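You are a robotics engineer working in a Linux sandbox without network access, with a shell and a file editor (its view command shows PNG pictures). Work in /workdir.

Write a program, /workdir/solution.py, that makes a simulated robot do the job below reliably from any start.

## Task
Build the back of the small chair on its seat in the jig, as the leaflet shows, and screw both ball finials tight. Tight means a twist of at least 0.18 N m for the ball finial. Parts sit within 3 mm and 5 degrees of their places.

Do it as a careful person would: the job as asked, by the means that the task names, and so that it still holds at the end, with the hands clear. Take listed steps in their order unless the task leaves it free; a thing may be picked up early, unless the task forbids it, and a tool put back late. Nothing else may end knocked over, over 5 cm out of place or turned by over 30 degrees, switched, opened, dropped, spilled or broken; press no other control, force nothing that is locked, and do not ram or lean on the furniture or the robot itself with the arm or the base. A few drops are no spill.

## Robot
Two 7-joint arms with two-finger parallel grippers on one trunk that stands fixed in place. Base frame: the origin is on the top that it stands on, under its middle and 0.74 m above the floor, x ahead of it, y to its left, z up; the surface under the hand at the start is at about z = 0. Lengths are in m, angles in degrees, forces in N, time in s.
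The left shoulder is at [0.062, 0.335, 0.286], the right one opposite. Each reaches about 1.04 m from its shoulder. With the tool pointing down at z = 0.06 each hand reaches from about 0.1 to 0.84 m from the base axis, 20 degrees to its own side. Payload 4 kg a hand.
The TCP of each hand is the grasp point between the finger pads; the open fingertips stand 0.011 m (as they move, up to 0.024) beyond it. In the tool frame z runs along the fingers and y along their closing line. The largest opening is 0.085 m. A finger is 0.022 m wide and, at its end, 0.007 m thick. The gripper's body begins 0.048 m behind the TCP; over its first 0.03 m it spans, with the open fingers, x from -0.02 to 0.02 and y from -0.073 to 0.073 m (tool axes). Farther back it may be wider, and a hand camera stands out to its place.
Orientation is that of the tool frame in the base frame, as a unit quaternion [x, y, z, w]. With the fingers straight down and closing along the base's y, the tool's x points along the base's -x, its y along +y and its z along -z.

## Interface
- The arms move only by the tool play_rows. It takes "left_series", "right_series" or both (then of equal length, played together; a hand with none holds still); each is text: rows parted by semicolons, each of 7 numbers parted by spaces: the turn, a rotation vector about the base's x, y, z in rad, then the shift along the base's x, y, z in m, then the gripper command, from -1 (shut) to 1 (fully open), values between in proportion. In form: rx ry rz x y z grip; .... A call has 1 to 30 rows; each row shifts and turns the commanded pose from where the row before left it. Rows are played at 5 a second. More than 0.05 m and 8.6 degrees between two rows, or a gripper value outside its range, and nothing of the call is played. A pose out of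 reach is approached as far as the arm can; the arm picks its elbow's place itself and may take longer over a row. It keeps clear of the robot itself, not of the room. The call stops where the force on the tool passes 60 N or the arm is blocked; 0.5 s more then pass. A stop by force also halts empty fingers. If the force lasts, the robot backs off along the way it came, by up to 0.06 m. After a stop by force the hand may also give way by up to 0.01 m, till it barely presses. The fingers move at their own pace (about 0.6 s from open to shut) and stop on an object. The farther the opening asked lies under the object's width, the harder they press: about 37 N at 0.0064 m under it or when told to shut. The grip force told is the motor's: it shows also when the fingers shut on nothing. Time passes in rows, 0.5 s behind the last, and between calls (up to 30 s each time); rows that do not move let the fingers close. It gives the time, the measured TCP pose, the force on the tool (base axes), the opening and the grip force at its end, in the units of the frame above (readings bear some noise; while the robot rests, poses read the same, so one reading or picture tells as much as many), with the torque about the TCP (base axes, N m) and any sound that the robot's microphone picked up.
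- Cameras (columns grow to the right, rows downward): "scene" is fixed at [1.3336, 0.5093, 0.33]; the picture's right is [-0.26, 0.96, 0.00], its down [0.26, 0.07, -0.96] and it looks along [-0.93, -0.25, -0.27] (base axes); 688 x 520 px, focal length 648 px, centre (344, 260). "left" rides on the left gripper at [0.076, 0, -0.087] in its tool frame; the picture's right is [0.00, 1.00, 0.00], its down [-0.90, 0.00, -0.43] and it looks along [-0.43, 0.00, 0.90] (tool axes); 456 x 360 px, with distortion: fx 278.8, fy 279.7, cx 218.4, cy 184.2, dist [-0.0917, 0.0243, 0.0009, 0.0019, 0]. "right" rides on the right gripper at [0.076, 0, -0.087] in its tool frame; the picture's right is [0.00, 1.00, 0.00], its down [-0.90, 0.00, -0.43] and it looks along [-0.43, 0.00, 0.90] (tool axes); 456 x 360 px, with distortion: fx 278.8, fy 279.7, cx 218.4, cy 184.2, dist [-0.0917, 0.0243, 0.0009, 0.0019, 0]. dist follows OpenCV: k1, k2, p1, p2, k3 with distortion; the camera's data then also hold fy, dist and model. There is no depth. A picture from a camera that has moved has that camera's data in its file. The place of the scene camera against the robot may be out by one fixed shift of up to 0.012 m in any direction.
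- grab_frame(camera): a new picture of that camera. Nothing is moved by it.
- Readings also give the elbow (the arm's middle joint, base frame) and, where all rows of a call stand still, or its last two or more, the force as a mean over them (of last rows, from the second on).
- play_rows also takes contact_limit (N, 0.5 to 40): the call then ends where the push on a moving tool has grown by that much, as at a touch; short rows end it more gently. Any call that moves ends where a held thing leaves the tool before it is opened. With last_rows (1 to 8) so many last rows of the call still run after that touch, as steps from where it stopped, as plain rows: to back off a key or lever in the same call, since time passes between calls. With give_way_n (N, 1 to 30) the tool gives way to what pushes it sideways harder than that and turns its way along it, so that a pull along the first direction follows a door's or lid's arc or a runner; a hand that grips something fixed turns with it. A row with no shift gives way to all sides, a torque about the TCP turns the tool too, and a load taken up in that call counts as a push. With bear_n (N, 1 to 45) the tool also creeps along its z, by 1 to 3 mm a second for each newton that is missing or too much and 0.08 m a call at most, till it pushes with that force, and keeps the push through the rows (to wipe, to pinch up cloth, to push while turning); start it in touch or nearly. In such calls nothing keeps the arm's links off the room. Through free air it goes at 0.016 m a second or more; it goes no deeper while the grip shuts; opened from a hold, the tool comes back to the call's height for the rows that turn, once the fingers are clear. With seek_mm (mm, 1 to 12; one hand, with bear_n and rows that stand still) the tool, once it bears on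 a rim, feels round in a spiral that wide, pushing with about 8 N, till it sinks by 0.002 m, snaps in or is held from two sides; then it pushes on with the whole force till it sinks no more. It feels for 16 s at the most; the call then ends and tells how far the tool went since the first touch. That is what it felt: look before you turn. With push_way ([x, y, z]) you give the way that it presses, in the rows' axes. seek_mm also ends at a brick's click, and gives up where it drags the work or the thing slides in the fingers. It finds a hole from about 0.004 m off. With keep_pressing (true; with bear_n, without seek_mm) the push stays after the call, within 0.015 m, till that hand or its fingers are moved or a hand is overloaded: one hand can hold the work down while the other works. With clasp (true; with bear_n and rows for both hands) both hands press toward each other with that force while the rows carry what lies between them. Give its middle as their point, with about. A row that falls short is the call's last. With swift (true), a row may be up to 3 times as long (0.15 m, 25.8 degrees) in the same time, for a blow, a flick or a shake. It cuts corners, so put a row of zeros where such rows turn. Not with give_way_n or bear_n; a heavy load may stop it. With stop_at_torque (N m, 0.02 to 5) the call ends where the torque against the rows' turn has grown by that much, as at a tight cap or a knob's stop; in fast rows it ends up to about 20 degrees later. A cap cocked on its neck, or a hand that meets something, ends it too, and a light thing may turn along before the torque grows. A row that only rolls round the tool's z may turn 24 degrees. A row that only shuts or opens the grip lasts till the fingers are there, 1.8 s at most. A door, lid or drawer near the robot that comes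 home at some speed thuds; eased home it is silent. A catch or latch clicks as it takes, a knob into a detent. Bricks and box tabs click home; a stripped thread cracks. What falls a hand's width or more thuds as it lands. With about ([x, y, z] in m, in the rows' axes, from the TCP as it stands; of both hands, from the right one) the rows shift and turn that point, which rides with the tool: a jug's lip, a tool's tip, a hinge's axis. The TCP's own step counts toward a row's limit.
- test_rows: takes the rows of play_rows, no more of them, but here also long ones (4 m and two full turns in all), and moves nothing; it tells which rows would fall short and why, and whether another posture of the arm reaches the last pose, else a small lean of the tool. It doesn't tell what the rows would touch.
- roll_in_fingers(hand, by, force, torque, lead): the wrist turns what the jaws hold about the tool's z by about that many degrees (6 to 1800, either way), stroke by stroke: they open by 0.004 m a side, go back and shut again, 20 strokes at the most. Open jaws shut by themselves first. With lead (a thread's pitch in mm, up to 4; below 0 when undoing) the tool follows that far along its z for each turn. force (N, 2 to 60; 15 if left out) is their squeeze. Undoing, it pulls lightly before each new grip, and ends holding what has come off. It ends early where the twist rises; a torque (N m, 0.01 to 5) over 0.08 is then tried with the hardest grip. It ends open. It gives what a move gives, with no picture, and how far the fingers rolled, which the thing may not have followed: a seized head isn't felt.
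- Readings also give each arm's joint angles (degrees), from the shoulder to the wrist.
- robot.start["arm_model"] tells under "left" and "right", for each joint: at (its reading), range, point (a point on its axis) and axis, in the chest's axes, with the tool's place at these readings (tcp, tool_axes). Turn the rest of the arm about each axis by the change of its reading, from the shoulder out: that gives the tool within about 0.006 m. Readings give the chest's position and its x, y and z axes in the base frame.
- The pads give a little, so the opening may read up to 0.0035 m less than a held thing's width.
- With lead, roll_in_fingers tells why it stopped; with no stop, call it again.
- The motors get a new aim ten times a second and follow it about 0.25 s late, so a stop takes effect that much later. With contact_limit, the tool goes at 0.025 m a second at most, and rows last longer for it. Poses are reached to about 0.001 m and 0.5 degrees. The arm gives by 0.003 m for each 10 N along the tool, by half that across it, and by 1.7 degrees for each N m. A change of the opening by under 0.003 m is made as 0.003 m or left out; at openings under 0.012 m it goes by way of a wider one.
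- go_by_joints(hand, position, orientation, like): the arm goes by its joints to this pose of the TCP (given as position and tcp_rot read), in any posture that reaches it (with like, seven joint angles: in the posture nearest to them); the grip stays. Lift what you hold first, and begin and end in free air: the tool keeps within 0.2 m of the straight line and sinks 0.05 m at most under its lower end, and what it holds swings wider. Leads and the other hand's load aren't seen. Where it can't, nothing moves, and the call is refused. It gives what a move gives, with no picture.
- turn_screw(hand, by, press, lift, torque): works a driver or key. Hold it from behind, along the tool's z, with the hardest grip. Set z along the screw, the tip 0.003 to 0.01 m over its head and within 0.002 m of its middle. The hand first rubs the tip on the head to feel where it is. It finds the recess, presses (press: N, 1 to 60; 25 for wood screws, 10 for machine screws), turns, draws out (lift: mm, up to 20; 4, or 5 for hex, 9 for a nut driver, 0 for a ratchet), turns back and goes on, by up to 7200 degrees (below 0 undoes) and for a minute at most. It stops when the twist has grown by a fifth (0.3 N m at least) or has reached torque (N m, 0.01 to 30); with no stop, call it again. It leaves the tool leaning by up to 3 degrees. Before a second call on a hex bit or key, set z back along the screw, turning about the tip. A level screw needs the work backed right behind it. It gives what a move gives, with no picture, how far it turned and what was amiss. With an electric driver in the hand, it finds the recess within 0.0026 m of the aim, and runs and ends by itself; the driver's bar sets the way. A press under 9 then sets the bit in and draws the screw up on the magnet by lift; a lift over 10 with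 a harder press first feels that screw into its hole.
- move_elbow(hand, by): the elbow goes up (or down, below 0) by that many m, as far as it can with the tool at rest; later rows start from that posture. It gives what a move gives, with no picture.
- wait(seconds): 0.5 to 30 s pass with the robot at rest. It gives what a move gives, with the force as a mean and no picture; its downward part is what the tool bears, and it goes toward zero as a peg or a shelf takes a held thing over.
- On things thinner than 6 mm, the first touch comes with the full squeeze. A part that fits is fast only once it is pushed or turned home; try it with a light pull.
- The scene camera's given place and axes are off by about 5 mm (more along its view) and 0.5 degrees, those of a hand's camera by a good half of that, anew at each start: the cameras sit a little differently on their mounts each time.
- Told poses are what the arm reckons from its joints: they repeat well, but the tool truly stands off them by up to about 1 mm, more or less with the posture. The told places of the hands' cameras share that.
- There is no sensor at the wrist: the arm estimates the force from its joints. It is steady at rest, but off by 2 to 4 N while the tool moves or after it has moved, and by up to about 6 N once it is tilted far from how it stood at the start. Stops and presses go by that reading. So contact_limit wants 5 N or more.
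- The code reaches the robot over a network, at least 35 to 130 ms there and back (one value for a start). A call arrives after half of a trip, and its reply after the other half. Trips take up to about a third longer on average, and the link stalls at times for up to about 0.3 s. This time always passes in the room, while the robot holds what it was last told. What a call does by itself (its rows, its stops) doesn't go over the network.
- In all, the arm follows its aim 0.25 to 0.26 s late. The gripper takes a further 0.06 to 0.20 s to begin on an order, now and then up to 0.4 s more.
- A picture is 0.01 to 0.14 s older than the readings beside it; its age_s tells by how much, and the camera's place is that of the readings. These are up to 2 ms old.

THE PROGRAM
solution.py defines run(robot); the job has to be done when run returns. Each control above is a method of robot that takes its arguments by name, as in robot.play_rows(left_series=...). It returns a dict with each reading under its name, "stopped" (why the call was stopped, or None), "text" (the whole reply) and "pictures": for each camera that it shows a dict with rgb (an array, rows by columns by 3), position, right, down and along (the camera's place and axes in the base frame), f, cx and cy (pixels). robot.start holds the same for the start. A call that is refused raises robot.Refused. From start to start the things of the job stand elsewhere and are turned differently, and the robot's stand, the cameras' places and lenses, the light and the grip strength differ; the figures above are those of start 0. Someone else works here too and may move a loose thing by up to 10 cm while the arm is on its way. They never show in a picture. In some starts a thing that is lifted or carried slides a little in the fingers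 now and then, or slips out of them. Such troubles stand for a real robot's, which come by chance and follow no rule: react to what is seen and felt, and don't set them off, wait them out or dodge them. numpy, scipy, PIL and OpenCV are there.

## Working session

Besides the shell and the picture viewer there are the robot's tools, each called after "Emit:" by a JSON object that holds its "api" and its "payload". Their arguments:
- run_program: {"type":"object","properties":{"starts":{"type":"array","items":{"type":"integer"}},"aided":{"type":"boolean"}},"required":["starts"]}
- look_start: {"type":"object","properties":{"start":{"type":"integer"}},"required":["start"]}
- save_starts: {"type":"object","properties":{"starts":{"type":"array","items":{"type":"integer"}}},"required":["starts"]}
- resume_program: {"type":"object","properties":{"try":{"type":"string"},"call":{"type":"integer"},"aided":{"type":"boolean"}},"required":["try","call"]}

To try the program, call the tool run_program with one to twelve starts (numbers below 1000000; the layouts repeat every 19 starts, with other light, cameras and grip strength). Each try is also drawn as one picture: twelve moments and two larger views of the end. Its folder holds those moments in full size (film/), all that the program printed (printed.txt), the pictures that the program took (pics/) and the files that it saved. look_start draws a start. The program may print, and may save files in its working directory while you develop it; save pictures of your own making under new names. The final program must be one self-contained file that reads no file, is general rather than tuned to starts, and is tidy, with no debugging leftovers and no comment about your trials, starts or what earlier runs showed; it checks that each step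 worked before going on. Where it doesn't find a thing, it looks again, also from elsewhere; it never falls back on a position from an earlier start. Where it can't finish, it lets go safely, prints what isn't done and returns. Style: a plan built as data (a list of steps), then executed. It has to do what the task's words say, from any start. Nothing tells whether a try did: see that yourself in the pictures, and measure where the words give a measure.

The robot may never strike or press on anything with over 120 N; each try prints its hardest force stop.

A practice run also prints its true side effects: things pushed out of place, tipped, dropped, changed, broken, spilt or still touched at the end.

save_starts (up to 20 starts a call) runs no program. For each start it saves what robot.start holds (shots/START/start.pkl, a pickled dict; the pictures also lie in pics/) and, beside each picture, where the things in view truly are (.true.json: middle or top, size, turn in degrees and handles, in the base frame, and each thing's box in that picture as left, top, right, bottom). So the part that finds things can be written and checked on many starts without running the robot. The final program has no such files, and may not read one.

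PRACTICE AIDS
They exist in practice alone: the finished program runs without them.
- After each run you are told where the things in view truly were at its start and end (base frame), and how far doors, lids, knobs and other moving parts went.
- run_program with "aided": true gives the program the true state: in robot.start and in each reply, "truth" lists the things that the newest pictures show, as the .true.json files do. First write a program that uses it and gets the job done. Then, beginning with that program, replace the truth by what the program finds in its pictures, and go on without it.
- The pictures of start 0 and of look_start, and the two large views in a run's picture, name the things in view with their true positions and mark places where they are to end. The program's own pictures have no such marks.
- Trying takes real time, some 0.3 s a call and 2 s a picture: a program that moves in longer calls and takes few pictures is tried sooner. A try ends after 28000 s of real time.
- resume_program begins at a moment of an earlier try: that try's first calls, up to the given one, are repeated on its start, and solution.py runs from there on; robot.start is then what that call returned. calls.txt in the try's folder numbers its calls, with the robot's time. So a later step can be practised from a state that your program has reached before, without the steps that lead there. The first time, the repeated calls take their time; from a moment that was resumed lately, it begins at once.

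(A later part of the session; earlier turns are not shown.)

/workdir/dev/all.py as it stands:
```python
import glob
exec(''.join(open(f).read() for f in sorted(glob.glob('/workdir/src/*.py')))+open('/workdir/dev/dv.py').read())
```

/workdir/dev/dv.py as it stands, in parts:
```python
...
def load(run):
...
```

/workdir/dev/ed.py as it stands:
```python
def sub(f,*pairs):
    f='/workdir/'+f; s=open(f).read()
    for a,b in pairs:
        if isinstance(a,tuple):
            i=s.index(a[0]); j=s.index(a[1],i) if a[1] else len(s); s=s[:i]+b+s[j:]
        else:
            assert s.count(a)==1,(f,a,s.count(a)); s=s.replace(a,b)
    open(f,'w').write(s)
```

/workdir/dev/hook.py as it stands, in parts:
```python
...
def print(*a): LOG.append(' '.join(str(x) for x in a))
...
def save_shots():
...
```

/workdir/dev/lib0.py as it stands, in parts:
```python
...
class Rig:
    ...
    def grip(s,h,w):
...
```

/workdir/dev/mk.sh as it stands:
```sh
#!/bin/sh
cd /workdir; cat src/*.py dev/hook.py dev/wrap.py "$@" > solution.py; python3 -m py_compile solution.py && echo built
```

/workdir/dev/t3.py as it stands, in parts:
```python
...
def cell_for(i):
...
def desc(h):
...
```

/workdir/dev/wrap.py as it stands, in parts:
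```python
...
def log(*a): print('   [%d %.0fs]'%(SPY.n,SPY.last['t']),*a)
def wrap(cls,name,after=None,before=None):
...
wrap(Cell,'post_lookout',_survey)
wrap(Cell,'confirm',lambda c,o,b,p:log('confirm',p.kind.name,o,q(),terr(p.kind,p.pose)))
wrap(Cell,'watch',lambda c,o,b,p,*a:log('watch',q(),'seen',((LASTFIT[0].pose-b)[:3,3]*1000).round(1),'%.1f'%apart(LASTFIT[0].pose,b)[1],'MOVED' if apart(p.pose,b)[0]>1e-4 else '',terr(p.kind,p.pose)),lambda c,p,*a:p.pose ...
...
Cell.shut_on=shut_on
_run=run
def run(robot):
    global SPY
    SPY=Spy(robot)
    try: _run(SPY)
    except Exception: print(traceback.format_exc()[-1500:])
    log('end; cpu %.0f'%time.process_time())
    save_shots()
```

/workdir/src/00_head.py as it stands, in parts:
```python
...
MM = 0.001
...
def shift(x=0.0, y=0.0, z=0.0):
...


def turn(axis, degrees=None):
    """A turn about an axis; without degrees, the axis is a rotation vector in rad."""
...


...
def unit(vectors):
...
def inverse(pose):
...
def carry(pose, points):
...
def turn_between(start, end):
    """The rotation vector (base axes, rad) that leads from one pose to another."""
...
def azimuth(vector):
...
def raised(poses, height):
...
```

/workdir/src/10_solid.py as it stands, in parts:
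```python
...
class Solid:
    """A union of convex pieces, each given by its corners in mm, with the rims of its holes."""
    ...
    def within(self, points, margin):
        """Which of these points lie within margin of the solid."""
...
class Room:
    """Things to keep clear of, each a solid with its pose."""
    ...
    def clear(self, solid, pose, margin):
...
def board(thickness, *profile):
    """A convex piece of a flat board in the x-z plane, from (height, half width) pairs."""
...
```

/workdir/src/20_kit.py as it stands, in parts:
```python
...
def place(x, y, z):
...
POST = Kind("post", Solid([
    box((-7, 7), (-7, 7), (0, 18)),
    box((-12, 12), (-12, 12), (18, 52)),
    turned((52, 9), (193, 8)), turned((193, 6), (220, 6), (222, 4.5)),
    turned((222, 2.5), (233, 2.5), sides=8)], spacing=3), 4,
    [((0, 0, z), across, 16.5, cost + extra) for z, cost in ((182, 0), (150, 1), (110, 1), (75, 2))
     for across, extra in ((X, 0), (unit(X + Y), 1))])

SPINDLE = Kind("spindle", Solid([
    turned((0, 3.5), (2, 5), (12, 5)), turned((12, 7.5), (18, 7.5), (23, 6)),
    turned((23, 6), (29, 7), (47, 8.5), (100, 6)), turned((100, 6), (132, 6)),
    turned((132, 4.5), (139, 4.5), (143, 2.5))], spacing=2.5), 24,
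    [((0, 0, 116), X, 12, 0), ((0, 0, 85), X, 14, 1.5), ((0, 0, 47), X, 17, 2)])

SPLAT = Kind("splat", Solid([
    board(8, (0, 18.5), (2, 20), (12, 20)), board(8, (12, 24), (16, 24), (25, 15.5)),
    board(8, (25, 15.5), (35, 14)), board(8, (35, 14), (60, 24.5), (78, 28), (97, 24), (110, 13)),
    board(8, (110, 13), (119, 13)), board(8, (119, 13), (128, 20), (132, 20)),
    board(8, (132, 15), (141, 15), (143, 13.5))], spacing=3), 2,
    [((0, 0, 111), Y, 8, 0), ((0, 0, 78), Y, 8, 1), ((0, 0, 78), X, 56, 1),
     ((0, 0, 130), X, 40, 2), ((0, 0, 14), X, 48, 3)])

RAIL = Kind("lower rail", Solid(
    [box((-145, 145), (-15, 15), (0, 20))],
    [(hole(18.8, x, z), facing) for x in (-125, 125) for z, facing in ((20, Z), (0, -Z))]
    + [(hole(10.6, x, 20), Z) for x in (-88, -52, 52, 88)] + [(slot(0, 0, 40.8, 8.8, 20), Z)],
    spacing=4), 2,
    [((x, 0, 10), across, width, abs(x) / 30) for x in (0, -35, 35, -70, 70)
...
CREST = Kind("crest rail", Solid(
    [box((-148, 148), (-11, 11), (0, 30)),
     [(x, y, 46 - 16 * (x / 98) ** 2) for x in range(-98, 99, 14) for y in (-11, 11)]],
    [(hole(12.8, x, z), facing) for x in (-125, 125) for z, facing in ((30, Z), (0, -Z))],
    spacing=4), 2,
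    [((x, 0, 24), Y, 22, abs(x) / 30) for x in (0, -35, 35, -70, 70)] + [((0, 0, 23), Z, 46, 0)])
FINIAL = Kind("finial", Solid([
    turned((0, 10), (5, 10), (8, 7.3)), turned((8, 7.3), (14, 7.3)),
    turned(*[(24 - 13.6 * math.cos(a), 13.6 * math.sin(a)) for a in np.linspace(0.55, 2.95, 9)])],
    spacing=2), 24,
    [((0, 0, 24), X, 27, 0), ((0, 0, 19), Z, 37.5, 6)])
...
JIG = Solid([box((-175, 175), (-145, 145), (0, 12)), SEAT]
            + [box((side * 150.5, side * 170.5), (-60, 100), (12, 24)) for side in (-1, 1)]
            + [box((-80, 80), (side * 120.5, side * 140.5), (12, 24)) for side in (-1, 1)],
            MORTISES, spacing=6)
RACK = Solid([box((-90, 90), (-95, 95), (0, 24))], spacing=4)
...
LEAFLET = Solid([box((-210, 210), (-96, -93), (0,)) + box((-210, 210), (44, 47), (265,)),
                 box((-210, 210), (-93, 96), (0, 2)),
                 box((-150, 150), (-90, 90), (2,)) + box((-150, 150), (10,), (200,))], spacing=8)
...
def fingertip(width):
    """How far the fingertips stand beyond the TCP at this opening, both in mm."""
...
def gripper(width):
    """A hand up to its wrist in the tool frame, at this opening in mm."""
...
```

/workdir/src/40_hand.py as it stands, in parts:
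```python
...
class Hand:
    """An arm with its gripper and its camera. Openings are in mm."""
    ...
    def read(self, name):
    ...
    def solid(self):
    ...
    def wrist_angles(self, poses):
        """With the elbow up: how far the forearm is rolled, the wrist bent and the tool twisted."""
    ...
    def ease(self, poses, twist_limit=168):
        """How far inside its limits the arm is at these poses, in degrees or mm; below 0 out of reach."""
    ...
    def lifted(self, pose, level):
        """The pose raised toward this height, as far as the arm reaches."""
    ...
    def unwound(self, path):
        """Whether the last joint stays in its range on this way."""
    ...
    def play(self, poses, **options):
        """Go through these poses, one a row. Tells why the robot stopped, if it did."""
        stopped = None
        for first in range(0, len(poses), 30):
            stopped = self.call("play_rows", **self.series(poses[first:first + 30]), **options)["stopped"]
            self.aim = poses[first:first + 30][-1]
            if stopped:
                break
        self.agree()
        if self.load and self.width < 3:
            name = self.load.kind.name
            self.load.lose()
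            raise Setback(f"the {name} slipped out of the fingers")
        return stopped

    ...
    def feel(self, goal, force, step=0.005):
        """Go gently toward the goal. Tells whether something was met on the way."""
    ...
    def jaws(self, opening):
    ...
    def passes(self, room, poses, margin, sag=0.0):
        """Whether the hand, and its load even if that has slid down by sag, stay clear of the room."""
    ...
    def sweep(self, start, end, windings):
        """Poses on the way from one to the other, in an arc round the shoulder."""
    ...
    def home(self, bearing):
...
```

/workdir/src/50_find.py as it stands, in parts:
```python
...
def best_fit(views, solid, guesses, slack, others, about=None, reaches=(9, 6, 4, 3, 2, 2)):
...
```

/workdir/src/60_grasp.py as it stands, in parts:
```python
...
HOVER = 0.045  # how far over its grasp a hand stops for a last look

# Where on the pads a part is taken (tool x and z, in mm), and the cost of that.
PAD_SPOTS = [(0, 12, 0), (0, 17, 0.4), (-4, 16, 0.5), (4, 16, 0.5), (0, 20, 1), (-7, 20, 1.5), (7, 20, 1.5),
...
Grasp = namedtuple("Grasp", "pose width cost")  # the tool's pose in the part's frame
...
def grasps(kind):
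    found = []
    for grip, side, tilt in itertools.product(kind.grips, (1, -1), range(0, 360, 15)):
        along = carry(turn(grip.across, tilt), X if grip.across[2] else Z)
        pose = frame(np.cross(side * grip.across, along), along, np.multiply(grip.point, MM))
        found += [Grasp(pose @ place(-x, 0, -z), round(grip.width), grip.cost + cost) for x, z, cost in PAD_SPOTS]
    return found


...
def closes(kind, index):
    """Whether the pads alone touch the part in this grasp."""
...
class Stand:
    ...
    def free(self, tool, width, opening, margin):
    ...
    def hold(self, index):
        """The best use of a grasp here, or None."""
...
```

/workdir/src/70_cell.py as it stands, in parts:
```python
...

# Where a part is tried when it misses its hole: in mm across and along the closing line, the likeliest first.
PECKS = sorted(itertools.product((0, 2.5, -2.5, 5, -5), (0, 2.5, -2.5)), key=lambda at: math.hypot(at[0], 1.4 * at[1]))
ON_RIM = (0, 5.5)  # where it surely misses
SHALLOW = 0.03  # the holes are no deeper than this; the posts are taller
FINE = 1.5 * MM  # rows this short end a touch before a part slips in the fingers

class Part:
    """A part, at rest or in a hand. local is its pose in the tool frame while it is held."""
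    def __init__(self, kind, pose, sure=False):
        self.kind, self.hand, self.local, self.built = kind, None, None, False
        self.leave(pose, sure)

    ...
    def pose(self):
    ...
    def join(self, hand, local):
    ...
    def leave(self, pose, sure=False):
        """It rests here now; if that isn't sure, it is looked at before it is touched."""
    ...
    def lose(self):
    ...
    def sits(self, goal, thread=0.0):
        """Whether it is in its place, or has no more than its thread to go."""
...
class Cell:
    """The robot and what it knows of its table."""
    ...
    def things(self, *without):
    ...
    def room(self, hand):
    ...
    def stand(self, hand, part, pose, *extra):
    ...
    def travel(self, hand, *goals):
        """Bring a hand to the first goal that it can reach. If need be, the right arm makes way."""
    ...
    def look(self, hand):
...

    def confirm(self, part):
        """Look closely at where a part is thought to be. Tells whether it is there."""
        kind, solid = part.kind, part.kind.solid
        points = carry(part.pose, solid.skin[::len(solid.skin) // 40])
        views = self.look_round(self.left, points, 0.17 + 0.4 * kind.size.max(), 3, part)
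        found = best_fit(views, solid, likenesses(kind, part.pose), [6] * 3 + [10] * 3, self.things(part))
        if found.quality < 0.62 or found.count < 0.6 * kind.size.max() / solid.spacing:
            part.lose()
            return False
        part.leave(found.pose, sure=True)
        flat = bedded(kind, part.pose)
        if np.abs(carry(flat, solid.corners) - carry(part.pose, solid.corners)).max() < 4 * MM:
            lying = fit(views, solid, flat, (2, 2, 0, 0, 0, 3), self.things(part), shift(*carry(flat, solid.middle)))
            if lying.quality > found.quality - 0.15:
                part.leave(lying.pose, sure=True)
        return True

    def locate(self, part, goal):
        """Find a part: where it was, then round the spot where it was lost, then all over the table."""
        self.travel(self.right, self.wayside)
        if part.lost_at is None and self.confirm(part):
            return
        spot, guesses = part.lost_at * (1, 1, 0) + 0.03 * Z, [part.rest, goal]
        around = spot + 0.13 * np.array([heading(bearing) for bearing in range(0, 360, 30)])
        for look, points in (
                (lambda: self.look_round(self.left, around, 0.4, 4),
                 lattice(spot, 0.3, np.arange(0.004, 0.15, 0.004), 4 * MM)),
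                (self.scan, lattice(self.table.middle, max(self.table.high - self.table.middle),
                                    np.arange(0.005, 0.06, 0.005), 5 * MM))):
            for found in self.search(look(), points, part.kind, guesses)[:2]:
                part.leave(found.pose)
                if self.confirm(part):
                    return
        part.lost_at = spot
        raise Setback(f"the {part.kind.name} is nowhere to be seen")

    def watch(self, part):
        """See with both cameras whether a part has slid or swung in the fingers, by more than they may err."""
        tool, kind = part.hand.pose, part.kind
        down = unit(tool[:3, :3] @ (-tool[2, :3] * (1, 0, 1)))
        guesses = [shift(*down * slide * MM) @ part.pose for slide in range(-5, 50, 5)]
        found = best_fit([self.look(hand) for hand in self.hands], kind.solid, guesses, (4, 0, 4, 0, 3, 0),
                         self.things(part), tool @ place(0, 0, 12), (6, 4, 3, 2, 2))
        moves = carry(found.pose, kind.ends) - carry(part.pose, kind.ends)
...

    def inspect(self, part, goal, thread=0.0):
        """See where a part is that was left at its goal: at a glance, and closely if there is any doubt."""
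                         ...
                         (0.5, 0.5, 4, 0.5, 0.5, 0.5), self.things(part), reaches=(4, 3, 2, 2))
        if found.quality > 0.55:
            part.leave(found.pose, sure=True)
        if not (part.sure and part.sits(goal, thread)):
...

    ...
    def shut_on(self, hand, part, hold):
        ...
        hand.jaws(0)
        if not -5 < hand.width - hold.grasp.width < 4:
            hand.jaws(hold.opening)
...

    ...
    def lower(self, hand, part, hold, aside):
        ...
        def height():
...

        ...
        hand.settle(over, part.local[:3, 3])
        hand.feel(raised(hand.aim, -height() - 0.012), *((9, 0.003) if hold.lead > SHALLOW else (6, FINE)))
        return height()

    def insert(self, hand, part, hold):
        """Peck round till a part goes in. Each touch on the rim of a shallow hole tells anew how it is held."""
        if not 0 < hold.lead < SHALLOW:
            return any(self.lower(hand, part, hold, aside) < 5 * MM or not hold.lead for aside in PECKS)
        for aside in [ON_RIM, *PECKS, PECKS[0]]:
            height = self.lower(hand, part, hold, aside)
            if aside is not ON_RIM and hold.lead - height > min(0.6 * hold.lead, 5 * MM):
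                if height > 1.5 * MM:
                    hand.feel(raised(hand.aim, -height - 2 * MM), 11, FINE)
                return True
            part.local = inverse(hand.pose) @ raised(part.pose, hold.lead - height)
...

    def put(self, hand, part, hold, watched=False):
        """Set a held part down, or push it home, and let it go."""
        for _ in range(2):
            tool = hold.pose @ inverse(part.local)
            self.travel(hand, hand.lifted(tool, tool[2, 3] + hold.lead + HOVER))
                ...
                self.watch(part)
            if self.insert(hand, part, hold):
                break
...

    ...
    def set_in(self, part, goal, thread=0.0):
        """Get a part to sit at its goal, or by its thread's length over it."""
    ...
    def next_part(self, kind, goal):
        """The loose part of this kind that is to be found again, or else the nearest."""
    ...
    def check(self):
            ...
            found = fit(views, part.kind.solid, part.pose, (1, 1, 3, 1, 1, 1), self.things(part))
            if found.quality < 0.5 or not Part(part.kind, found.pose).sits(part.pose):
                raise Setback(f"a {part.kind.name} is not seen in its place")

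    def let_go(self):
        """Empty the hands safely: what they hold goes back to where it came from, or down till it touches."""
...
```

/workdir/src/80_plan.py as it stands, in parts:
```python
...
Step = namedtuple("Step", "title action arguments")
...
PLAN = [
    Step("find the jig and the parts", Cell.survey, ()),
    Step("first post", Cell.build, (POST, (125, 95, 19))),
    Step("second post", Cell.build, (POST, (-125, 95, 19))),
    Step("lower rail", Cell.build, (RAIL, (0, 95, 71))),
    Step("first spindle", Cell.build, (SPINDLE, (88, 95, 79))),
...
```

View /tmp/m.png

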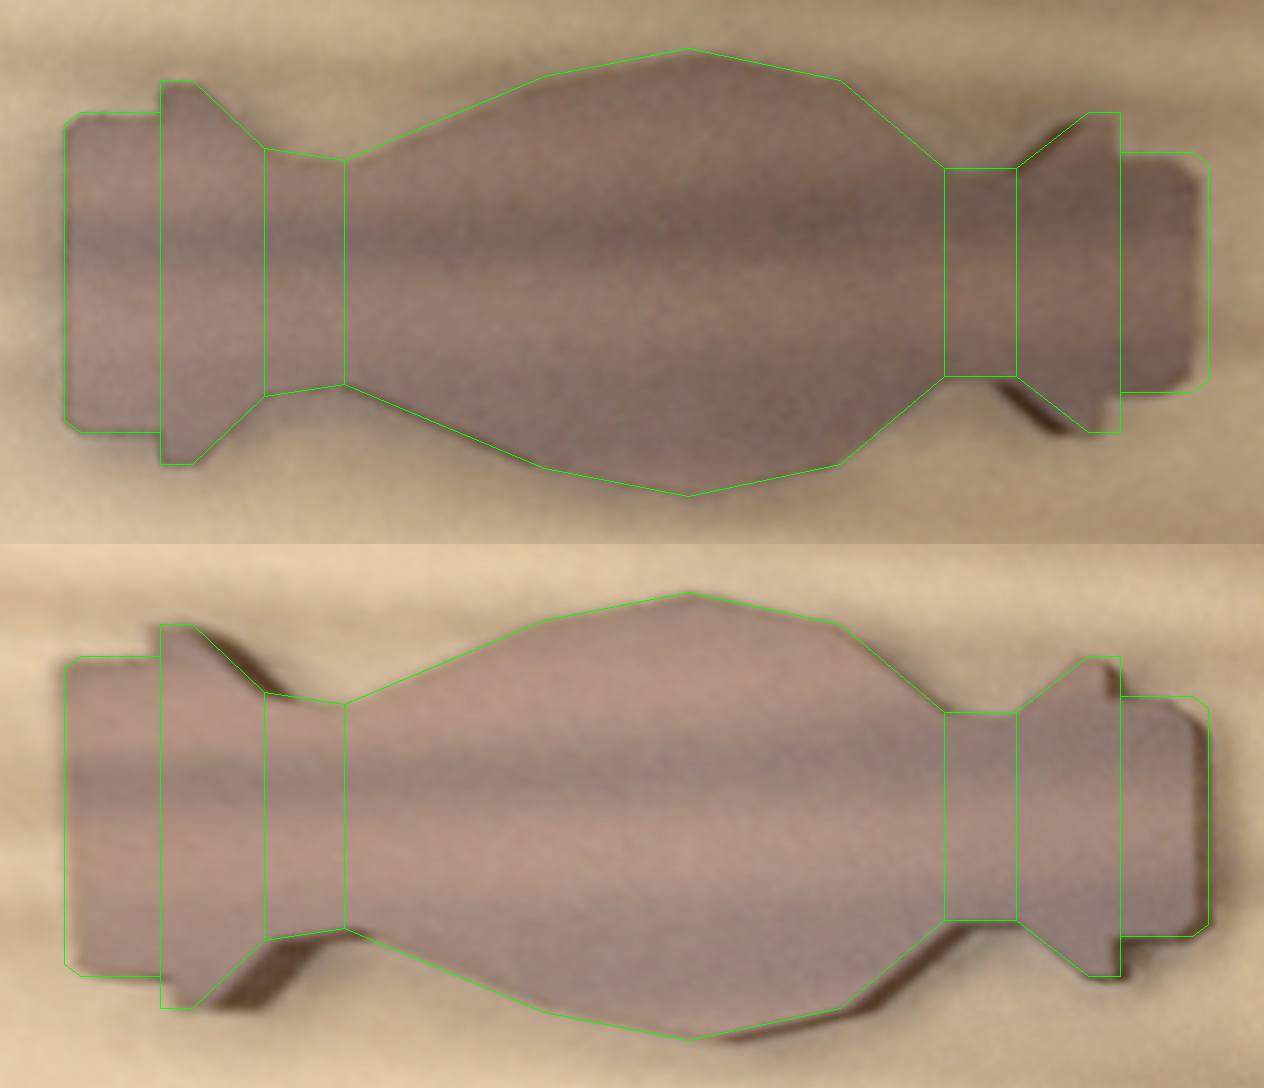

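```bash
cd /workdir && python3 - <<'E'
exec(open('dev/ed.py').read())
sub('src/20_kit.py',
('''    [((0, 0, z), across, 16.5, cost + extra) for z, cost in ((182, 0), (150, 1), (110, 1), (75, 2))
     for across, extra in ((X, 0), (unit(X + Y), 1))])''',
'''    [((0, 0, 38), X, 24, 0)] + [((0, 0, z), across, 16.5, 8 + (z < 182)) for z in (182, 150, 110, 75)
                                for across in (X, unit(X + Y))])'''),
('''board(8, (119, 13), (128, 20), (132, 20)),
    board(8, (132, 15), (141, 15), (143, 13.5))]''','''board(8, (119, 13), (127.5, 20), (131, 20)),
    board(8, (131, 15), (139, 15), (143, 12))]'''),
("((0, 0, 130), X, 40, 2)","((0, 0, 129), X, 40, 2)"),
("[((0, 0, 116), X, 12, 0), ((0, 0, 85), X, 14, 1.5), ((0, 0, 47), X, 17, 2)])",
 "[((0, 0, 116), X, 12, 0), ((0, 0, 85), X, 14, 1.5), ((0, 0, 47), X, 17, 2), ((0, 0, 15), X, 15, 3)])"))
sub('src/60_grasp.py',
(("# Where on the pads","Grasp = "),'''# Where on the pads a part is taken (in mm aside of their middle and behind their tips), and the cost of that.
PAD_SPOTS = [(0, 12, 0), (0, 7, 0.4), (-4, 8, 0.5), (4, 8, 0.5), (0, 4, 1), (-7, 4, 1.5), (7, 4, 1.5),
             (0, 2.5, 1.5), (-9.3, 1.9, 2.5), (9.3, 1.9, 2.5)]

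'''),
('''        found += [Grasp(pose @ place(-x, 0, -z), round(grip.width), grip.cost + cost) for x, z, cost in PAD_SPOTS]''',
'''        found += [Grasp(pose @ place(-x, 0, bite - fingertip(grip.width)), round(grip.width), grip.cost + cost)
                  for x, bite, cost in PAD_SPOTS]'''))
sub('src/40_hand.py',
('''            self.load.lose()
''','''            self.load.lose()
            self.jaws(12)
'''))
sub('src/70_cell.py',
(("# Where a part is tried","ON_RIM = "),'''# Where a part is tried when it misses its hole: in mm across and along the closing line, the likeliest first.
# The second round tries the gaps of the first.
PECKS = [sorted(itertools.product(across, along), key=lambda at: math.hypot(at[0], 1.4 * at[1]))
         for across, along in (((0, 2.5, -2.5, 5, -5), (0, 2.5, -2.5)), ((1.25, -1.25, 3.75, -3.75),) * 2)]
'''),
("def insert(self, hand, part, hold):","def insert(self, hand, part, hold, pecks):"),
("or not hold.lead for aside in PECKS)","or not hold.lead for aside in pecks)"),
("[ON_RIM, *PECKS, PECKS[0]]","[ON_RIM, *pecks, pecks[0]]"),
('''        for _ in range(2):
            tool = hold''','''        for pecks in PECKS:
            tool = hold'''),
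("if self.insert(hand, part, hold):","if self.insert(hand, part, hold, pecks):"),
("if found.quality > 0.55:\n            part.leave(found.pose, sure=True)","if found.quality > 0.48:\n            part.leave(found.pose, sure=True)"),
("if found.quality < 0.5 or not Part(","if found.quality < 0.42 or not Part("),
('''    def confirm(self, part):
        """Look closely at where a part is thought to be. Tells whether it is there."""''','''    def confirm(self, part, goal):
        """Look closely at where a part is thought to be. Tells whether it is there."""'''),
('''        if found.quality < 0.62 or found.count < 0.6 * kind.size.max() / solid.spacing:
''','''        enough = 0.45 if Part(kind, found.pose).sits(goal) else max(0.65 - 0.03 * part.misses, 0.48)
        if found.quality < enough or found.count < 0.6 * kind.size.max() / solid.spacing:
            part.misses += 1
'''),
('''        part.leave(found.pose, sure=True)
        flat =''','''        part.leave(found.pose, sure=True)
        part.misses = 0
        flat ='''),
("if part.lost_at is None and self.confirm(part):","if part.lost_at is None and self.confirm(part, goal):"),
("                if self.confirm(part):","                if self.confirm(part, goal):"),
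("self.kind, self.hand, self.local, self.built = kind, None, None, False","self.kind, self.hand, self.local, self.built = kind, None, None, False\n        self.misses = 0  # how often in a row it was looked for in vain"),
("if not -5 < hand.width - hold.grasp.width < 4:","if not -6.5 < hand.width - hold.grasp.width < 4:"))
sub('dev/wrap.py',("lambda c,o,b,p:log('confirm'","lambda c,o,b,p,g:log('confirm'"),
("_run=run",'''STATES=[]
KINDS={k.name:k for k in (POST,SPINDLE,SPLAT,RAIL,CREST,FINIAL)}
def snap(c,*a):
    if c.lookout is None: return
    STATES.append(dict(n=SPY.n,jig=c.jig,rack=c.rack,leaflet=c.fixtures[2][1],table=c.table.corners[ConvexHull(c.table.corners).vertices]/MM,lookout=c.lookout,
        mounts=[(h.mount.error.copy(),h.mount.cast) for h in c.hands],shunned=list(c.shunned),parts=[(p.kind.name,p.rest,p.sure,p.lost_at,p.built) for p in c.parts]))
def restore(c,s):
    c.jig,c.rack,c.lookout,c.shunned,c.unknown=s['jig'],s['rack'],s['lookout'],list(s['shunned']),[]
    c.table=Solid([s['table']],spacing=1000); c.fixtures=[(JIG,c.jig),(RACK,c.rack),(LEAFLET,s['leaflet'])]
    for h,(e,cast) in zip(c.hands,s['mounts']): h.mount.error,h.mount.cast=e.copy(),cast
    c.parts=[]
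    for n,rest,sure,lost,built in s['parts']:
        p=Part(KINDS[n],rest,sure); p.lost_at,p.built=lost,built; c.parts.append(p)
wrap(Cell,'next_part',None,snap)
_run=run'''),
("    save_shots()","    save_shots(); pickle.dump(STATES,open('states.pkl','wb'))"))
E
cat > dev/res.py <<'E'
# res.py RUN CALL [steps]: build a dev solution that goes on from the last saved state at or before CALL
import sys,pickle,subprocess,numpy as np
run,call=sys.argv[1],int(sys.argv[2]); steps=int(sys.argv[3]) if len(sys.argv)>3 else 99
s=[s for s in pickle.load(open(f'/workdir/runs/{run}/states.pkl','rb')) if s['n']<=call][-1]
np.set_printoptions(threshold=10**6,precision=7,suppress=True,linewidth=10**6)
open('/tmp/extra.py','w').write(f'''
from numpy import array, float32
STATE={s!r}
_done=sum(p[4] for p in STATE['parts'])
def _res(c): restore(c,STATE); [log('mount',h.mount.error) for h in c.hands[:0]]
PLAN[:]=[Step('restore',_res,()),*PLAN[1+_done:][:{steps}]]
''')
subprocess.run(['/workdir/dev/mk.sh','/tmp/extra.py',*sys.argv[4:]]); print('resume at call',s['n'])
E
dev/mk.sh; python3 dev/t3.py "[0,1,2,3,4,5,7,9,11]"
```

```text
built
post 0.018000000000000002 0.018000000000000002 16
post 0.018000000000000002 0.018000000000000002 16
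lower rail 0.0 0.181 12
spindle 0.012 0.012 76
spindle 0.012 0.012 76
spindle 0.012 0.012 76
spindle 0.012 0.012 76
splat 0.012 0.012 32
crest rail 0.0 0.04 28
finial 0.0 0.004 116
finial 0.0 0.004 116
0 -20 post(t45 c5.0>t45 c3.0) post(t0 c4.0>t0 c4.0) lowe(t0 c0.2>t0 c0.4) finial VIA ('t7 c1.2', 't0 c0.2', 27, array([280., -20.,  10.])) fini(t23 c0.8>t60 c4.2) 1s
1 -20 post(t45 c5.0>t45 c3.0) post(t0 c4.0>t0 c4.0) lowe(t0 c0.5>t0 c0.7) fini(t23 c1.4>t60 c4.2) fini(t27 c5.5>t60 c5.3) 1s
2 -20 post(t45 c5.0>t45 c3.0) post(t0 c4.0>t0 c4.0) lowe(t0 c0.2>t0 c0.4) fini(t38 c1.9>t45 c2.5) fini(t27 c5.7>t60 c5.3) 1s
3 -20 post(t45 c5.0>t45 c3.0) post(t0 c4.0>t0 c4.0) lowe(t0 c0.8>t0 c0.9) fini(t23 c1.1>t60 c4.2) fini(t23 c0.8>t60 c4.2) 1s
4 -20 post(t45 c5.0>t45 c3.0) post(t0 c4.0>t0 c4.0) lowe(t0 c0.2>t0 c0.4) cres(t15 c0.4>t15 c0.3) fini(t27 c5.7>t60 c5.3) fini(t38 c2.1>t45 c2.5) 1s
5 -20 post(t45 c5.0>t45 c3.0) post(t0 c4.0>t0 c4.0) lowe(t0 c2.2>t0 c0.5) fini(t23 c1.1>t60 c4.3) fini(t38 c2.3>t45 c2.5) 1s
7 -20 post(t45 c5.0>t45 c3.0) post(t0 c4.0>t0 c4.0) lowe(t0 c1.3>t0 c1.6) fini(t38 c2.3>t45 c2.5) fini(t38 c2.3>t45 c2.5) 1s
9 -20 post(t45 c5.0>t45 c3.0) post(t0 c4.0>t0 c4.0) lowe(t0 c0.4>t0 c0.5) fini(t38 c2.2>t45 c2.5) fini(t38 c1.9>t45 c2.5) 1s
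11 -20 post(t45 c5.0>t45 c3.0) post(t0 c4.0>t0 c4.0) lowe(t0 c0.2>t0 c0.4) finial VIA ('t17 c5.9', 't0 c0.8', 27, array([280., -20.,  10.])) finial VIA ('t7 c0.3', 't0 c0.2', 27, array([280., -20.,  10.])) 2s
```

```bash
cd /workdir && cat > /tmp/d.py <<'E'
import sys; sys.argv=['x','[]']
exec(open('dev/t3.py').read())
for i in (0,5,7):
  c=cell_for(i); print('layout',i,c.jig[:2,3])
  for step in PLAN[1:3]:
    k,spot=step.arguments[:2]; g=c.jig@place(*spot); p=c.next_part(k,g)
    for nm,st in (('start',c.stand(c.left,p,p.pose,(gripper(85),c.lookout))),('end',c.stand(c.left,p,g,(gripper(85),c.lookout)))):
        out=[]
        for j,gr in enumerate(grasps(k)):
            if gr.width!=24 or not np.isfinite(st.costs[:,j]).any() or not closes(k,j) or gr.cost>0.4: continue
            for w in range(4):
                T=st.tools[w,j]
                if np.isfinite(st.costs[w,j]): out.append('%s az%.0f t%.0f c%.1f %s'%('camlow' if T[2,0]<0 else 'camup',azimuth(T[:3,2]),np.degrees(np.arccos(-T[2,2])),st.costs[w,j],''.join('FT'[int(st.free(T,24,o,m*MM))] for o,m in((33,1.4),(46,1.4),(46,6)))))
        print(' ',nm,sorted(set(o for o in out if o[-3]=='T')))
    p.leave(g); p.built=True
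E
python3 /tmp/d.py
```

```text
layout 0 [0.43 0.13]
  start []
  end ['camlow az-135 t45 c2.4 TTF', 'camlow az-135 t45 c2.6 TTT', 'camlow az-135 t60 c4.7 TTF', 'camlow az-135 t60 c5.0 TTT', 'camlow az135 t45 c2.6 TTF', 'camlow az135 t45 c2.9 TTT', 'camlow az45 t45 c2.3 TTF', 'camlow az45 t45 c2.5 TTT', 'camup az-135 t60 c4.7 TTF', 'camup az-135 t60 c5.0 TTT']
  start ['camlow az45 t60 c4.6 TFF', 'camlow az45 t60 c4.9 TFF', 'camup az45 t60 c4.7 TFF', 'camup az45 t60 c4.9 TFF']
  end ['camlow az45 t45 c2.3 TTF', 'camlow az45 t45 c2.5 TTT']
layout 5 [0.36 0.06]
  start []
  end ['camlow az-135 t45 c2.3 TTF', 'camlow az-135 t45 c2.5 TTT', 'camlow az135 t45 c2.5 TTF', 'camlow az135 t45 c2.8 TTT', 'camlow az45 t45 c2.3 TTF', 'camlow az45 t45 c2.5 TTT', 'camup az-135 t60 c4.8 TTF', 'camup az-135 t60 c5.0 TTT']
  start []
  end ['camlow az45 t45 c2.3 TTF', 'camlow az45 t45 c2.5 TTT', 'camup az45 t60 c4.9 TTF', 'camup az45 t60 c5.0 TTT']
layout 7 [0.36 0.06]
  start []
  end ['camlow az-135 t45 c2.3 TTF', 'camlow az-135 t45 c2.5 TTT', 'camlow az135 t45 c2.5 TTF', 'camlow az135 t45 c2.7 TTT', 'camlow az45 t45 c2.3 TTF', 'camlow az45 t45 c2.5 TTT', 'camup az-135 t60 c4.8 TTF', 'camup az-135 t60 c5.0 TTT']
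  start []
  end ['camlow az45 t45 c2.3 TTF', 'camlow az45 t45 c2.5 TTT', 'camup az45 t60 c4.9 TTF', 'camup az45 t60 c5.1 TTT']
```

```bash
cd /workdir && python3 - <<'E'
exec(open('dev/ed.py').read())
sub('src/20_kit.py',("across, 16.5, 8 + (z < 182))","across, 16.5, 3 + (z < 182))"))
sub('src/70_cell.py',
('''        hand.feel(raised(hand.aim, -height() - 0.012), *((9, 0.003) if hold.lead > SHALLOW else (6, FINE)))
''','''        hand.feel(raised(hand.aim, -height() - 0.012), *((9, 0.003) if hold.lead > SHALLOW else (6, FINE)))
        if aside is not ON_RIM and 1.5 * MM < height() < hold.lead - 1.2 * MM < SHALLOW:
            hand.feel(raised(hand.aim, -height() - 2 * MM), 10, FINE)
'''),
('''                if height > 1.5 * MM:
                    hand.feel(raised(hand.aim, -height - 2 * MM), 11, FINE)
''',''),
(("        found = best_fit([self.look(hand) for hand in self.hands], kind.solid","    def inspect("),
'''        views = {hand: self.look(hand) for hand in self.hands}
        found = best_fit([*views.values()], kind.solid, guesses, (4, 0, 4, 0, 3, 0),
                         self.things(part), tool @ place(0, 0, 12), (6, 4, 3, 2, 2))
        moves = carry(found.pose, kind.ends) - carry(part.pose, kind.ends)
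        slide = down * (moves.mean(0) @ down)
        if found.quality > 0.5 and np.linalg.norm(moves - slide, axis=1).max() > 4 * MM:
            part.local = inverse(tool) @ found.pose
        elif found.quality > 0.5 and np.linalg.norm(slide) > 3 * MM:
            part.local = inverse(tool) @ shift(*slide) @ part.pose
        if kind is POST and part.local[2, 2] < -0.9:  # it may have rolled, which shows only from above
            found = best_fit([views[part.hand]], kind.solid, [part.pose @ turn(Z, roll) for roll in (0, -12, 12)],
                             (2, 2, 3, 0.5, 0.5, 8), self.things(part), reaches=(4, 3, 2, 2))
            roll = math.degrees(turn_between(part.pose, found.pose)[2])
            if found.quality > 0.6 and abs(roll) > 1.5:
                part.local = part.local @ turn(Z, roll)

'''))
E
cat > dev/wi.py <<'E'
# what-if: kinematic stand-in, random resting poses
import sys; ARGS=sys.argv[1:]; sys.argv=['x','[]']
exec(open('dev/t3.py').read())
def setpose(h,T,q7=None):
    h.readings[h.side+'_position']=T[:3,3]; h.readings[h.side+'_tcp_rot']=Rotation.from_matrix(T[:3,:3]).as_quat(); h.aim=T
    q=np.array(h.readings[h.side+'_joint angles'],float); tw=h.wrist_angles(T)[2]
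    q[2]=0; q[6]=h.senses[1]*(tw if q7 is not None else tw+360*round((h.senses[1]*q[6]-tw)/360)); h.readings[h.side+'_joint angles']=q
def play(h,poses,**k):
    for T in poses: setpose(h,T)
Hand.play=play; Hand.reaches=lambda h,path: h.ease(np.array(path),181).min()>-3
def call(h,control,**k):
    if control=='go_by_joints': setpose(h,shift(*k['position'])@turn(Rotation.from_quat(k['orientation']).as_rotvec()),0)
Hand.call=call
def jaws(h,o): h.opening=o; h.readings[h.side+'_width']=o*MM
Hand.jaws=jaws
TRACE=[]
def reach_for(c,h,p,hold): h.jaws(hold.opening); c.travel(h,raised(hold.pose@hold.grasp.pose,HOVER)); h.play([hold.pose@hold.grasp.pose]); TRACE.append('%s:%d'%(desc(hold),hold.grasp.width))
def shut_on(c,h,p,hold): h.jaws(hold.grasp.width); return inverse(hold.grasp.pose)
def insert(c,h,p,hold,pecks): h.play([hold.pose@inverse(p.local)]); TRACE.append('>'+desc(hold)); return True
Cell.reach_for,Cell.shut_on,Cell.insert=reach_for,shut_on,insert
Cell.watch=lambda c,p:None
def locate(c,p,goal): c.travel(c.right,c.wayside); p.sure=True
Cell.locate=locate
def inspect(c,p,*a): c.travel(c.right,c.lookout); p.sure=True
Cell.inspect=inspect
def random_rest(c,part,rng):
    k=part.kind; room=Room(c.things(part))
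    while True:
        if k.axis[0]: R=turn(X,rng.choice([0,90,270,180] if k is RAIL else [0,90,270]))
        else: R=turn(X,{POST:92,SPINDLE:92,SPLAT:90,FINIAL:83}[k])
        T=c.jig@place(rng.uniform(-450,500),rng.uniform(-170,330),0)@turn(Z,rng.uniform(0,360))@R@shift(*-k.solid.middle)
        T=raised(T,-carry(T,k.solid.corners)[:,2].min())
        for z in (0,0.037,0.024):
            P=raised(T,z); mid=carry(P,k.solid.middle)*(1,1,0)+(z-0.002)*Z
            if room.clear(k.solid,raised(P,0.0006),0.0003) and (z==0 or any(s.within(carry(inverse(p),mid)[None],0)[0] for s,p in c.fixtures[:2])): return P
def trial(layout,stage,seed):
    rng=np.random.default_rng(seed); c=cell_for(layout); TRACE.clear()
    for step in PLAN[1:stage]:
        k,spot=step.arguments[:2]; g=c.jig@place(*spot); p=c.next_part(k,g); p.leave(g,True); p.built=True
    k,spot=PLAN[stage].arguments[:2]; g=c.jig@place(*spot); p=c.next_part(k,g); p.leave(random_rest(c,p,rng),True)
    setpose(c.right,c.wayside,0); setpose(c.left,c.left.home(-20),0); return c,p,g,0.006*(k is FINIAL)
if __name__=='__main__' and ARGS:
    from collections import Counter
    tally=Counter()
    for seed in range(*eval(ARGS[1])):
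        stages=eval(ARGS[0]); stage=stages[seed%len(stages)]; c,p,g,th=trial(seed%19,stage,seed); P=inverse(c.jig)@p.pose; t0=time.time(); msgs=[]
        for _ in range(4):
            try: c.let_go(); c.set_in(p,g,th); break
            except Setback as e: msgs.append(str(e)[-22:])
        key='ok' if not msgs else 'late' if len(msgs)<4 else 'FAIL'; tally[p.kind.name,key]+=1
        if msgs or len(ARGS)>2: print(seed,stage,p.kind.name,key,(carry(P,p.kind.solid.middle)*1000).round(),'az%.0f up%.0f'%(azimuth(P[:3,:3]@p.kind.axis),np.degrees(np.arccos(P[2,2].clip(-1,1)))),dict(Counter(msgs)),*TRACE[:8],'%.0fs'%(time.time()-t0),flush=True)
    print(sorted(tally.items()))
E
timeout 550 python3 dev/wi.py "[1,2,4,7,8,10,11]" "(0,84)"
```

```text
0 1 post FAIL [-283.  262.   11.] az105 up92 {'hand finds no free way': 4} 4s
7 1 post late [-445.  241.   11.] az-163 up92 {'hand finds no free way': 2} t32 c3.8:16 >t60 c7.2 3s
8 2 post FAIL [-139.  324.   11.] az25 up92 {' way to grasp the post': 4} 5s
11 8 splat late [-328.   80.   28.] az127 up90 {'hand finds no free way': 2} t0 c1.7:56 >t0 c1.3 t60 c6.3:40 >t60 c6.3 t60 c6.8:40 >t60 c6.8 t60 c6.3:40 >t30 c4.9 3s
12 10 finial late [-212.  303.   13.] az-22 up83 {'hand finds no free way': 2} t31 c5.6:38 >t0 c3.8 t45 c2.5:27 >t45 c2.5 9s
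32 8 splat late [-298.  116.   28.] az46 up90 {'hand finds no free way': 2} t0 c1.9:56 >t0 c1.3 t60 c6.3:40 >t60 c6.3 t60 c6.8:40 >t60 c6.8 t60 c6.3:40 >t30 c4.8 3s
33 10 finial FAIL [-29. 114.  50.] az-123 up83 {'ay to grasp the finial': 4} 8s
39 8 splat FAIL [ 27. 100.  41.] az-41 up90 {'way to grasp the splat': 4} 2s
46 8 splat late [ 410. -131.    4.] az8 up90 {'hand finds no free way': 2} t15 c2.6:56 >t15 c2.0 t60 c6.3:40 >t60 c6.3 t60 c6.8:40 >t60 c6.8 t60 c6.3:40 >t30 c4.8 3s
49 1 post FAIL [-344.  276.   11.] az135 up92 {'hand finds no free way': 4} 4s
53 8 splat late [ 436. -118.    4.] az150 up90 {'hand finds no free way': 2} t15 c2.0:56 >t15 c2.0 t60 c6.3:40 >t60 c6.3 t60 c6.8:40 >t60 c6.8 t60 c6.3:40 >t30 c4.9 3s
55 11 finial late [-231.   76.   37.] az-179 up83 {'hand finds no free way': 1} t38 c1.9:27 >t38 c1.9 t38 c1.9:27 >t45 c2.5 1s
60 8 splat late [491. 262.   4.] az108 up90 {'hand finds no free way': 2} t0 c2.3:48 >t0 c2.3 t60 c6.3:40 >t60 c6.3 t60 c6.8:40 >t60 c6.8 t60 c6.3:40 >t30 c4.8 3s
65 4 spindle late [-405.   89.   32.] az45 up92 {'hand finds no free way': 1} t2 c1.9:14 >t0 c2.5 t30 c1.9:12 >t60 c4.9 4s
67 8 splat FAIL [ -56. -107.   41.] az95 up90 {'hand finds no free way': 4} t0 c1.3:56 >t0 c1.3 t60 c6.6:40 >t60 c6.6 t60 c6.6:40 >t60 c6.6 t60 c6.6:40 >t60 c6.6 5s
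74 8 splat FAIL [400.  90.   4.] az154 up90 {'hand finds no free way': 4} t0 c1.3:56 >t0 c1.3 t60 c6.6:40 >t60 c6.6 t60 c6.6:40 >t60 c6.6 t60 c6.6:40 >t60 c6.6 5s
81 8 splat FAIL [-38. -64.  41.] az-122 up90 {'hand finds no free way': 4} t0 c1.3:56 >t0 c1.3 t60 c6.6:40 >t60 c6.6 t60 c6.6:40 >t60 c6.6 t60 c6.6:40 >t60 c6.6 5s
[(('finial', 'FAIL'), 1), (('finial', 'late'), 2), (('finial', 'ok'), 21), (('post', 'FAIL'), 3), (('post', 'late'), 1), (('post', 'ok'), 20), (('spindle', 'late'), 1), (('spindle', 'ok'), 23), (('splat', 'FAIL'), 4), (('splat', 'late'), 5), (('splat', 'ok'), 3)]
```

```bash
cd /workdir && cat > /tmp/e.py <<'E'
import sys; A=sys.argv[1:]; sys.argv=['x']
exec(open('dev/wi.py').read())
def explain(c,h,goal):
    T=[*c.things(h.load),*[(o.solid,o.pose) for o in c.hands if o is not h]]
    nm=lambda t:[k for k,v in globals().items() if v is t[0] or (isinstance(v,Kind) and v.solid is t[0])][:1] or ['hand']
    print(h.side,'from',h.aim[:3,3],h.aim[:3,2],'to',goal[:3,3],goal[:3,2],'ease',h.ease(goal).round(),'twists',h.wrist_angles(np.array([h.aim,goal]))[2].round())
    for level in np.arange(min(h.aim[2,3],goal[2,3]),0.6,0.09):
        up,down=h.lifted(h.aim,level),h.lifted(goal,level)
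        for w in (0,1,-1):
            ac=h.sweep(up,down,w)
            if not h.unwound(ac): continue
            ac=[h.lifted(p,level) for p in ac]
            print('  %.2f w%d n%d minease %.0f'%(level,w,len(ac),h.ease(np.array(ac),181).min()),[(nm(t)[0],[i for i,p in enumerate([up,down,*ac]) if not h.passes(Room([t]),[p],0.012,0.03)][:4]) for t in T if not h.passes(Room([t]),[up,down,*ac],0.012,0.03)])
_travel=Cell.travel
def travel(c,h,*goals):
    a=h.aim
    try: _travel(c,h,*goals)
    except Setback:
        explain(c,h,goals[0]); raise SystemExit
Cell.travel=travel
for seed,stage in eval(A[0]):
    c,p,g,th=trial(seed%19,stage,seed); print(seed)
    try: c.set_in(p,g,th)
    except SystemExit: print(TRACE)
E
python3 /tmp/e.py "[(46,8),(0,1),(7,1),(55,11),(65,4)]"
```

```text
46
left from [0.28 0.02 0.44] [-0. -0. -1.] to [0.38 0.19 0.28] [-0.35  0.35 -0.87] ease 1.0 twists [   0. -167.]
  0.28 w0 n41 minease 11 [('POST', [9, 10, 11, 12]), ('SPINDLE', [25, 26, 27, 28]), ('SPINDLE', [32, 33, 34, 35])]
  0.37 w0 n41 minease 0 [('POST', [13, 14, 15, 16]), ('SPINDLE', [28, 29, 30, 31]), ('SPINDLE', [34, 35, 36, 37])]
  0.46 w0 n41 minease 0 [('POST', [20, 21, 22, 23]), ('SPINDLE', [29, 30, 31, 32]), ('SPINDLE', [34, 35, 36, 37])]
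  0.55 w0 n41 minease 0 [('POST', [20, 21, 22, 23]), ('SPINDLE', [29, 30, 31, 32]), ('SPINDLE', [34, 35, 36, 37])]
['t15 c2.6:56', '>t15 c2.0', 't60 c6.3:40']
0
left from [0.42 0.2  0.44] [-0. -0. -1.] to [-0.02  0.16  0.07] [ 0.63 -0.37 -0.68] ease 25.0 twists [0. 0.]
  0.07 w0 n48 minease 13 [('MAST', [25, 26, 27, 28])]
  0.16 w0 n48 minease 12 [('MAST', [25, 26, 27, 28])]
  0.25 w0 n48 minease 12 [('MAST', [25, 26, 27, 28])]
  0.34 w0 n48 minease 12 [('MAST', [25, 26, 27, 28])]
  0.43 w0 n48 minease 0 [('MAST', [25, 26, 27, 28])]
  0.52 w0 n48 minease 0 [('MAST', [25, 26, 27, 28])]
[]
7
left from [0.42 0.2  0.44] [-0. -0. -1.] to [-0.11 -0.05  0.07] [ 0.25  0.47 -0.85] ease 28.0 twists [0. 2.]
  0.07 w0 n48 minease 12 [('MAST', [40, 41, 42, 43]), ('POST', [33, 34, 35, 36])]
  0.16 w0 n48 minease 11 [('MAST', [39, 40, 41, 42]), ('POST', [38, 39, 40, 41])]
  0.25 w0 n48 minease 4 [('MAST', [40, 41, 42, 43])]
  0.34 w0 n48 minease 0 [('MAST', [40, 41, 42, 43])]
  0.43 w0 n48 minease 0 [('MAST', [40, 41, 42, 43])]
  0.52 w0 n48 minease 0 [('MAST', [40, 41, 42, 43])]
[]
55
left from [0.28 0.02 0.44] [-0. -0. -1.] to [0.23 0.08 0.33] [ 0.71 -0.   -0.71] ease 33.0 twists [   0. -120.]
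  0.33 w0 n19 minease 14 [('MAST', [1, 18, 19, 20])]
  0.42 w0 n19 minease 13 [('MAST', [1, 17, 18, 19])]
  0.51 w0 n19 minease 0 [('MAST', [1, 18, 19, 20])]
  0.60 w0 n19 minease 0 [('MAST', [1, 18, 19, 20])]
['t38 c1.9:27']
65
left from [0.42 0.2  0.44] [-0. -0. -1.] to [ 0.08 -0.04  0.1 ] [-0.   -0.03 -1.  ] ease 21.0 twists [0. 3.]
  0.10 w0 n34 minease 13 [('MAST', [1, 35]), ('SPINDLE', [30])]
  0.19 w0 n34 minease 13 [('MAST', [1, 35])]
  0.28 w0 n34 minease 12 [('MAST', [1, 35])]
  0.37 w0 n34 minease 12 [('MAST', [1, 35])]
  0.46 w0 n34 minease 8 [('MAST', [1, 35])]
  0.55 w0 n34 minease 0 [('MAST', [1, 35])]
[]
```

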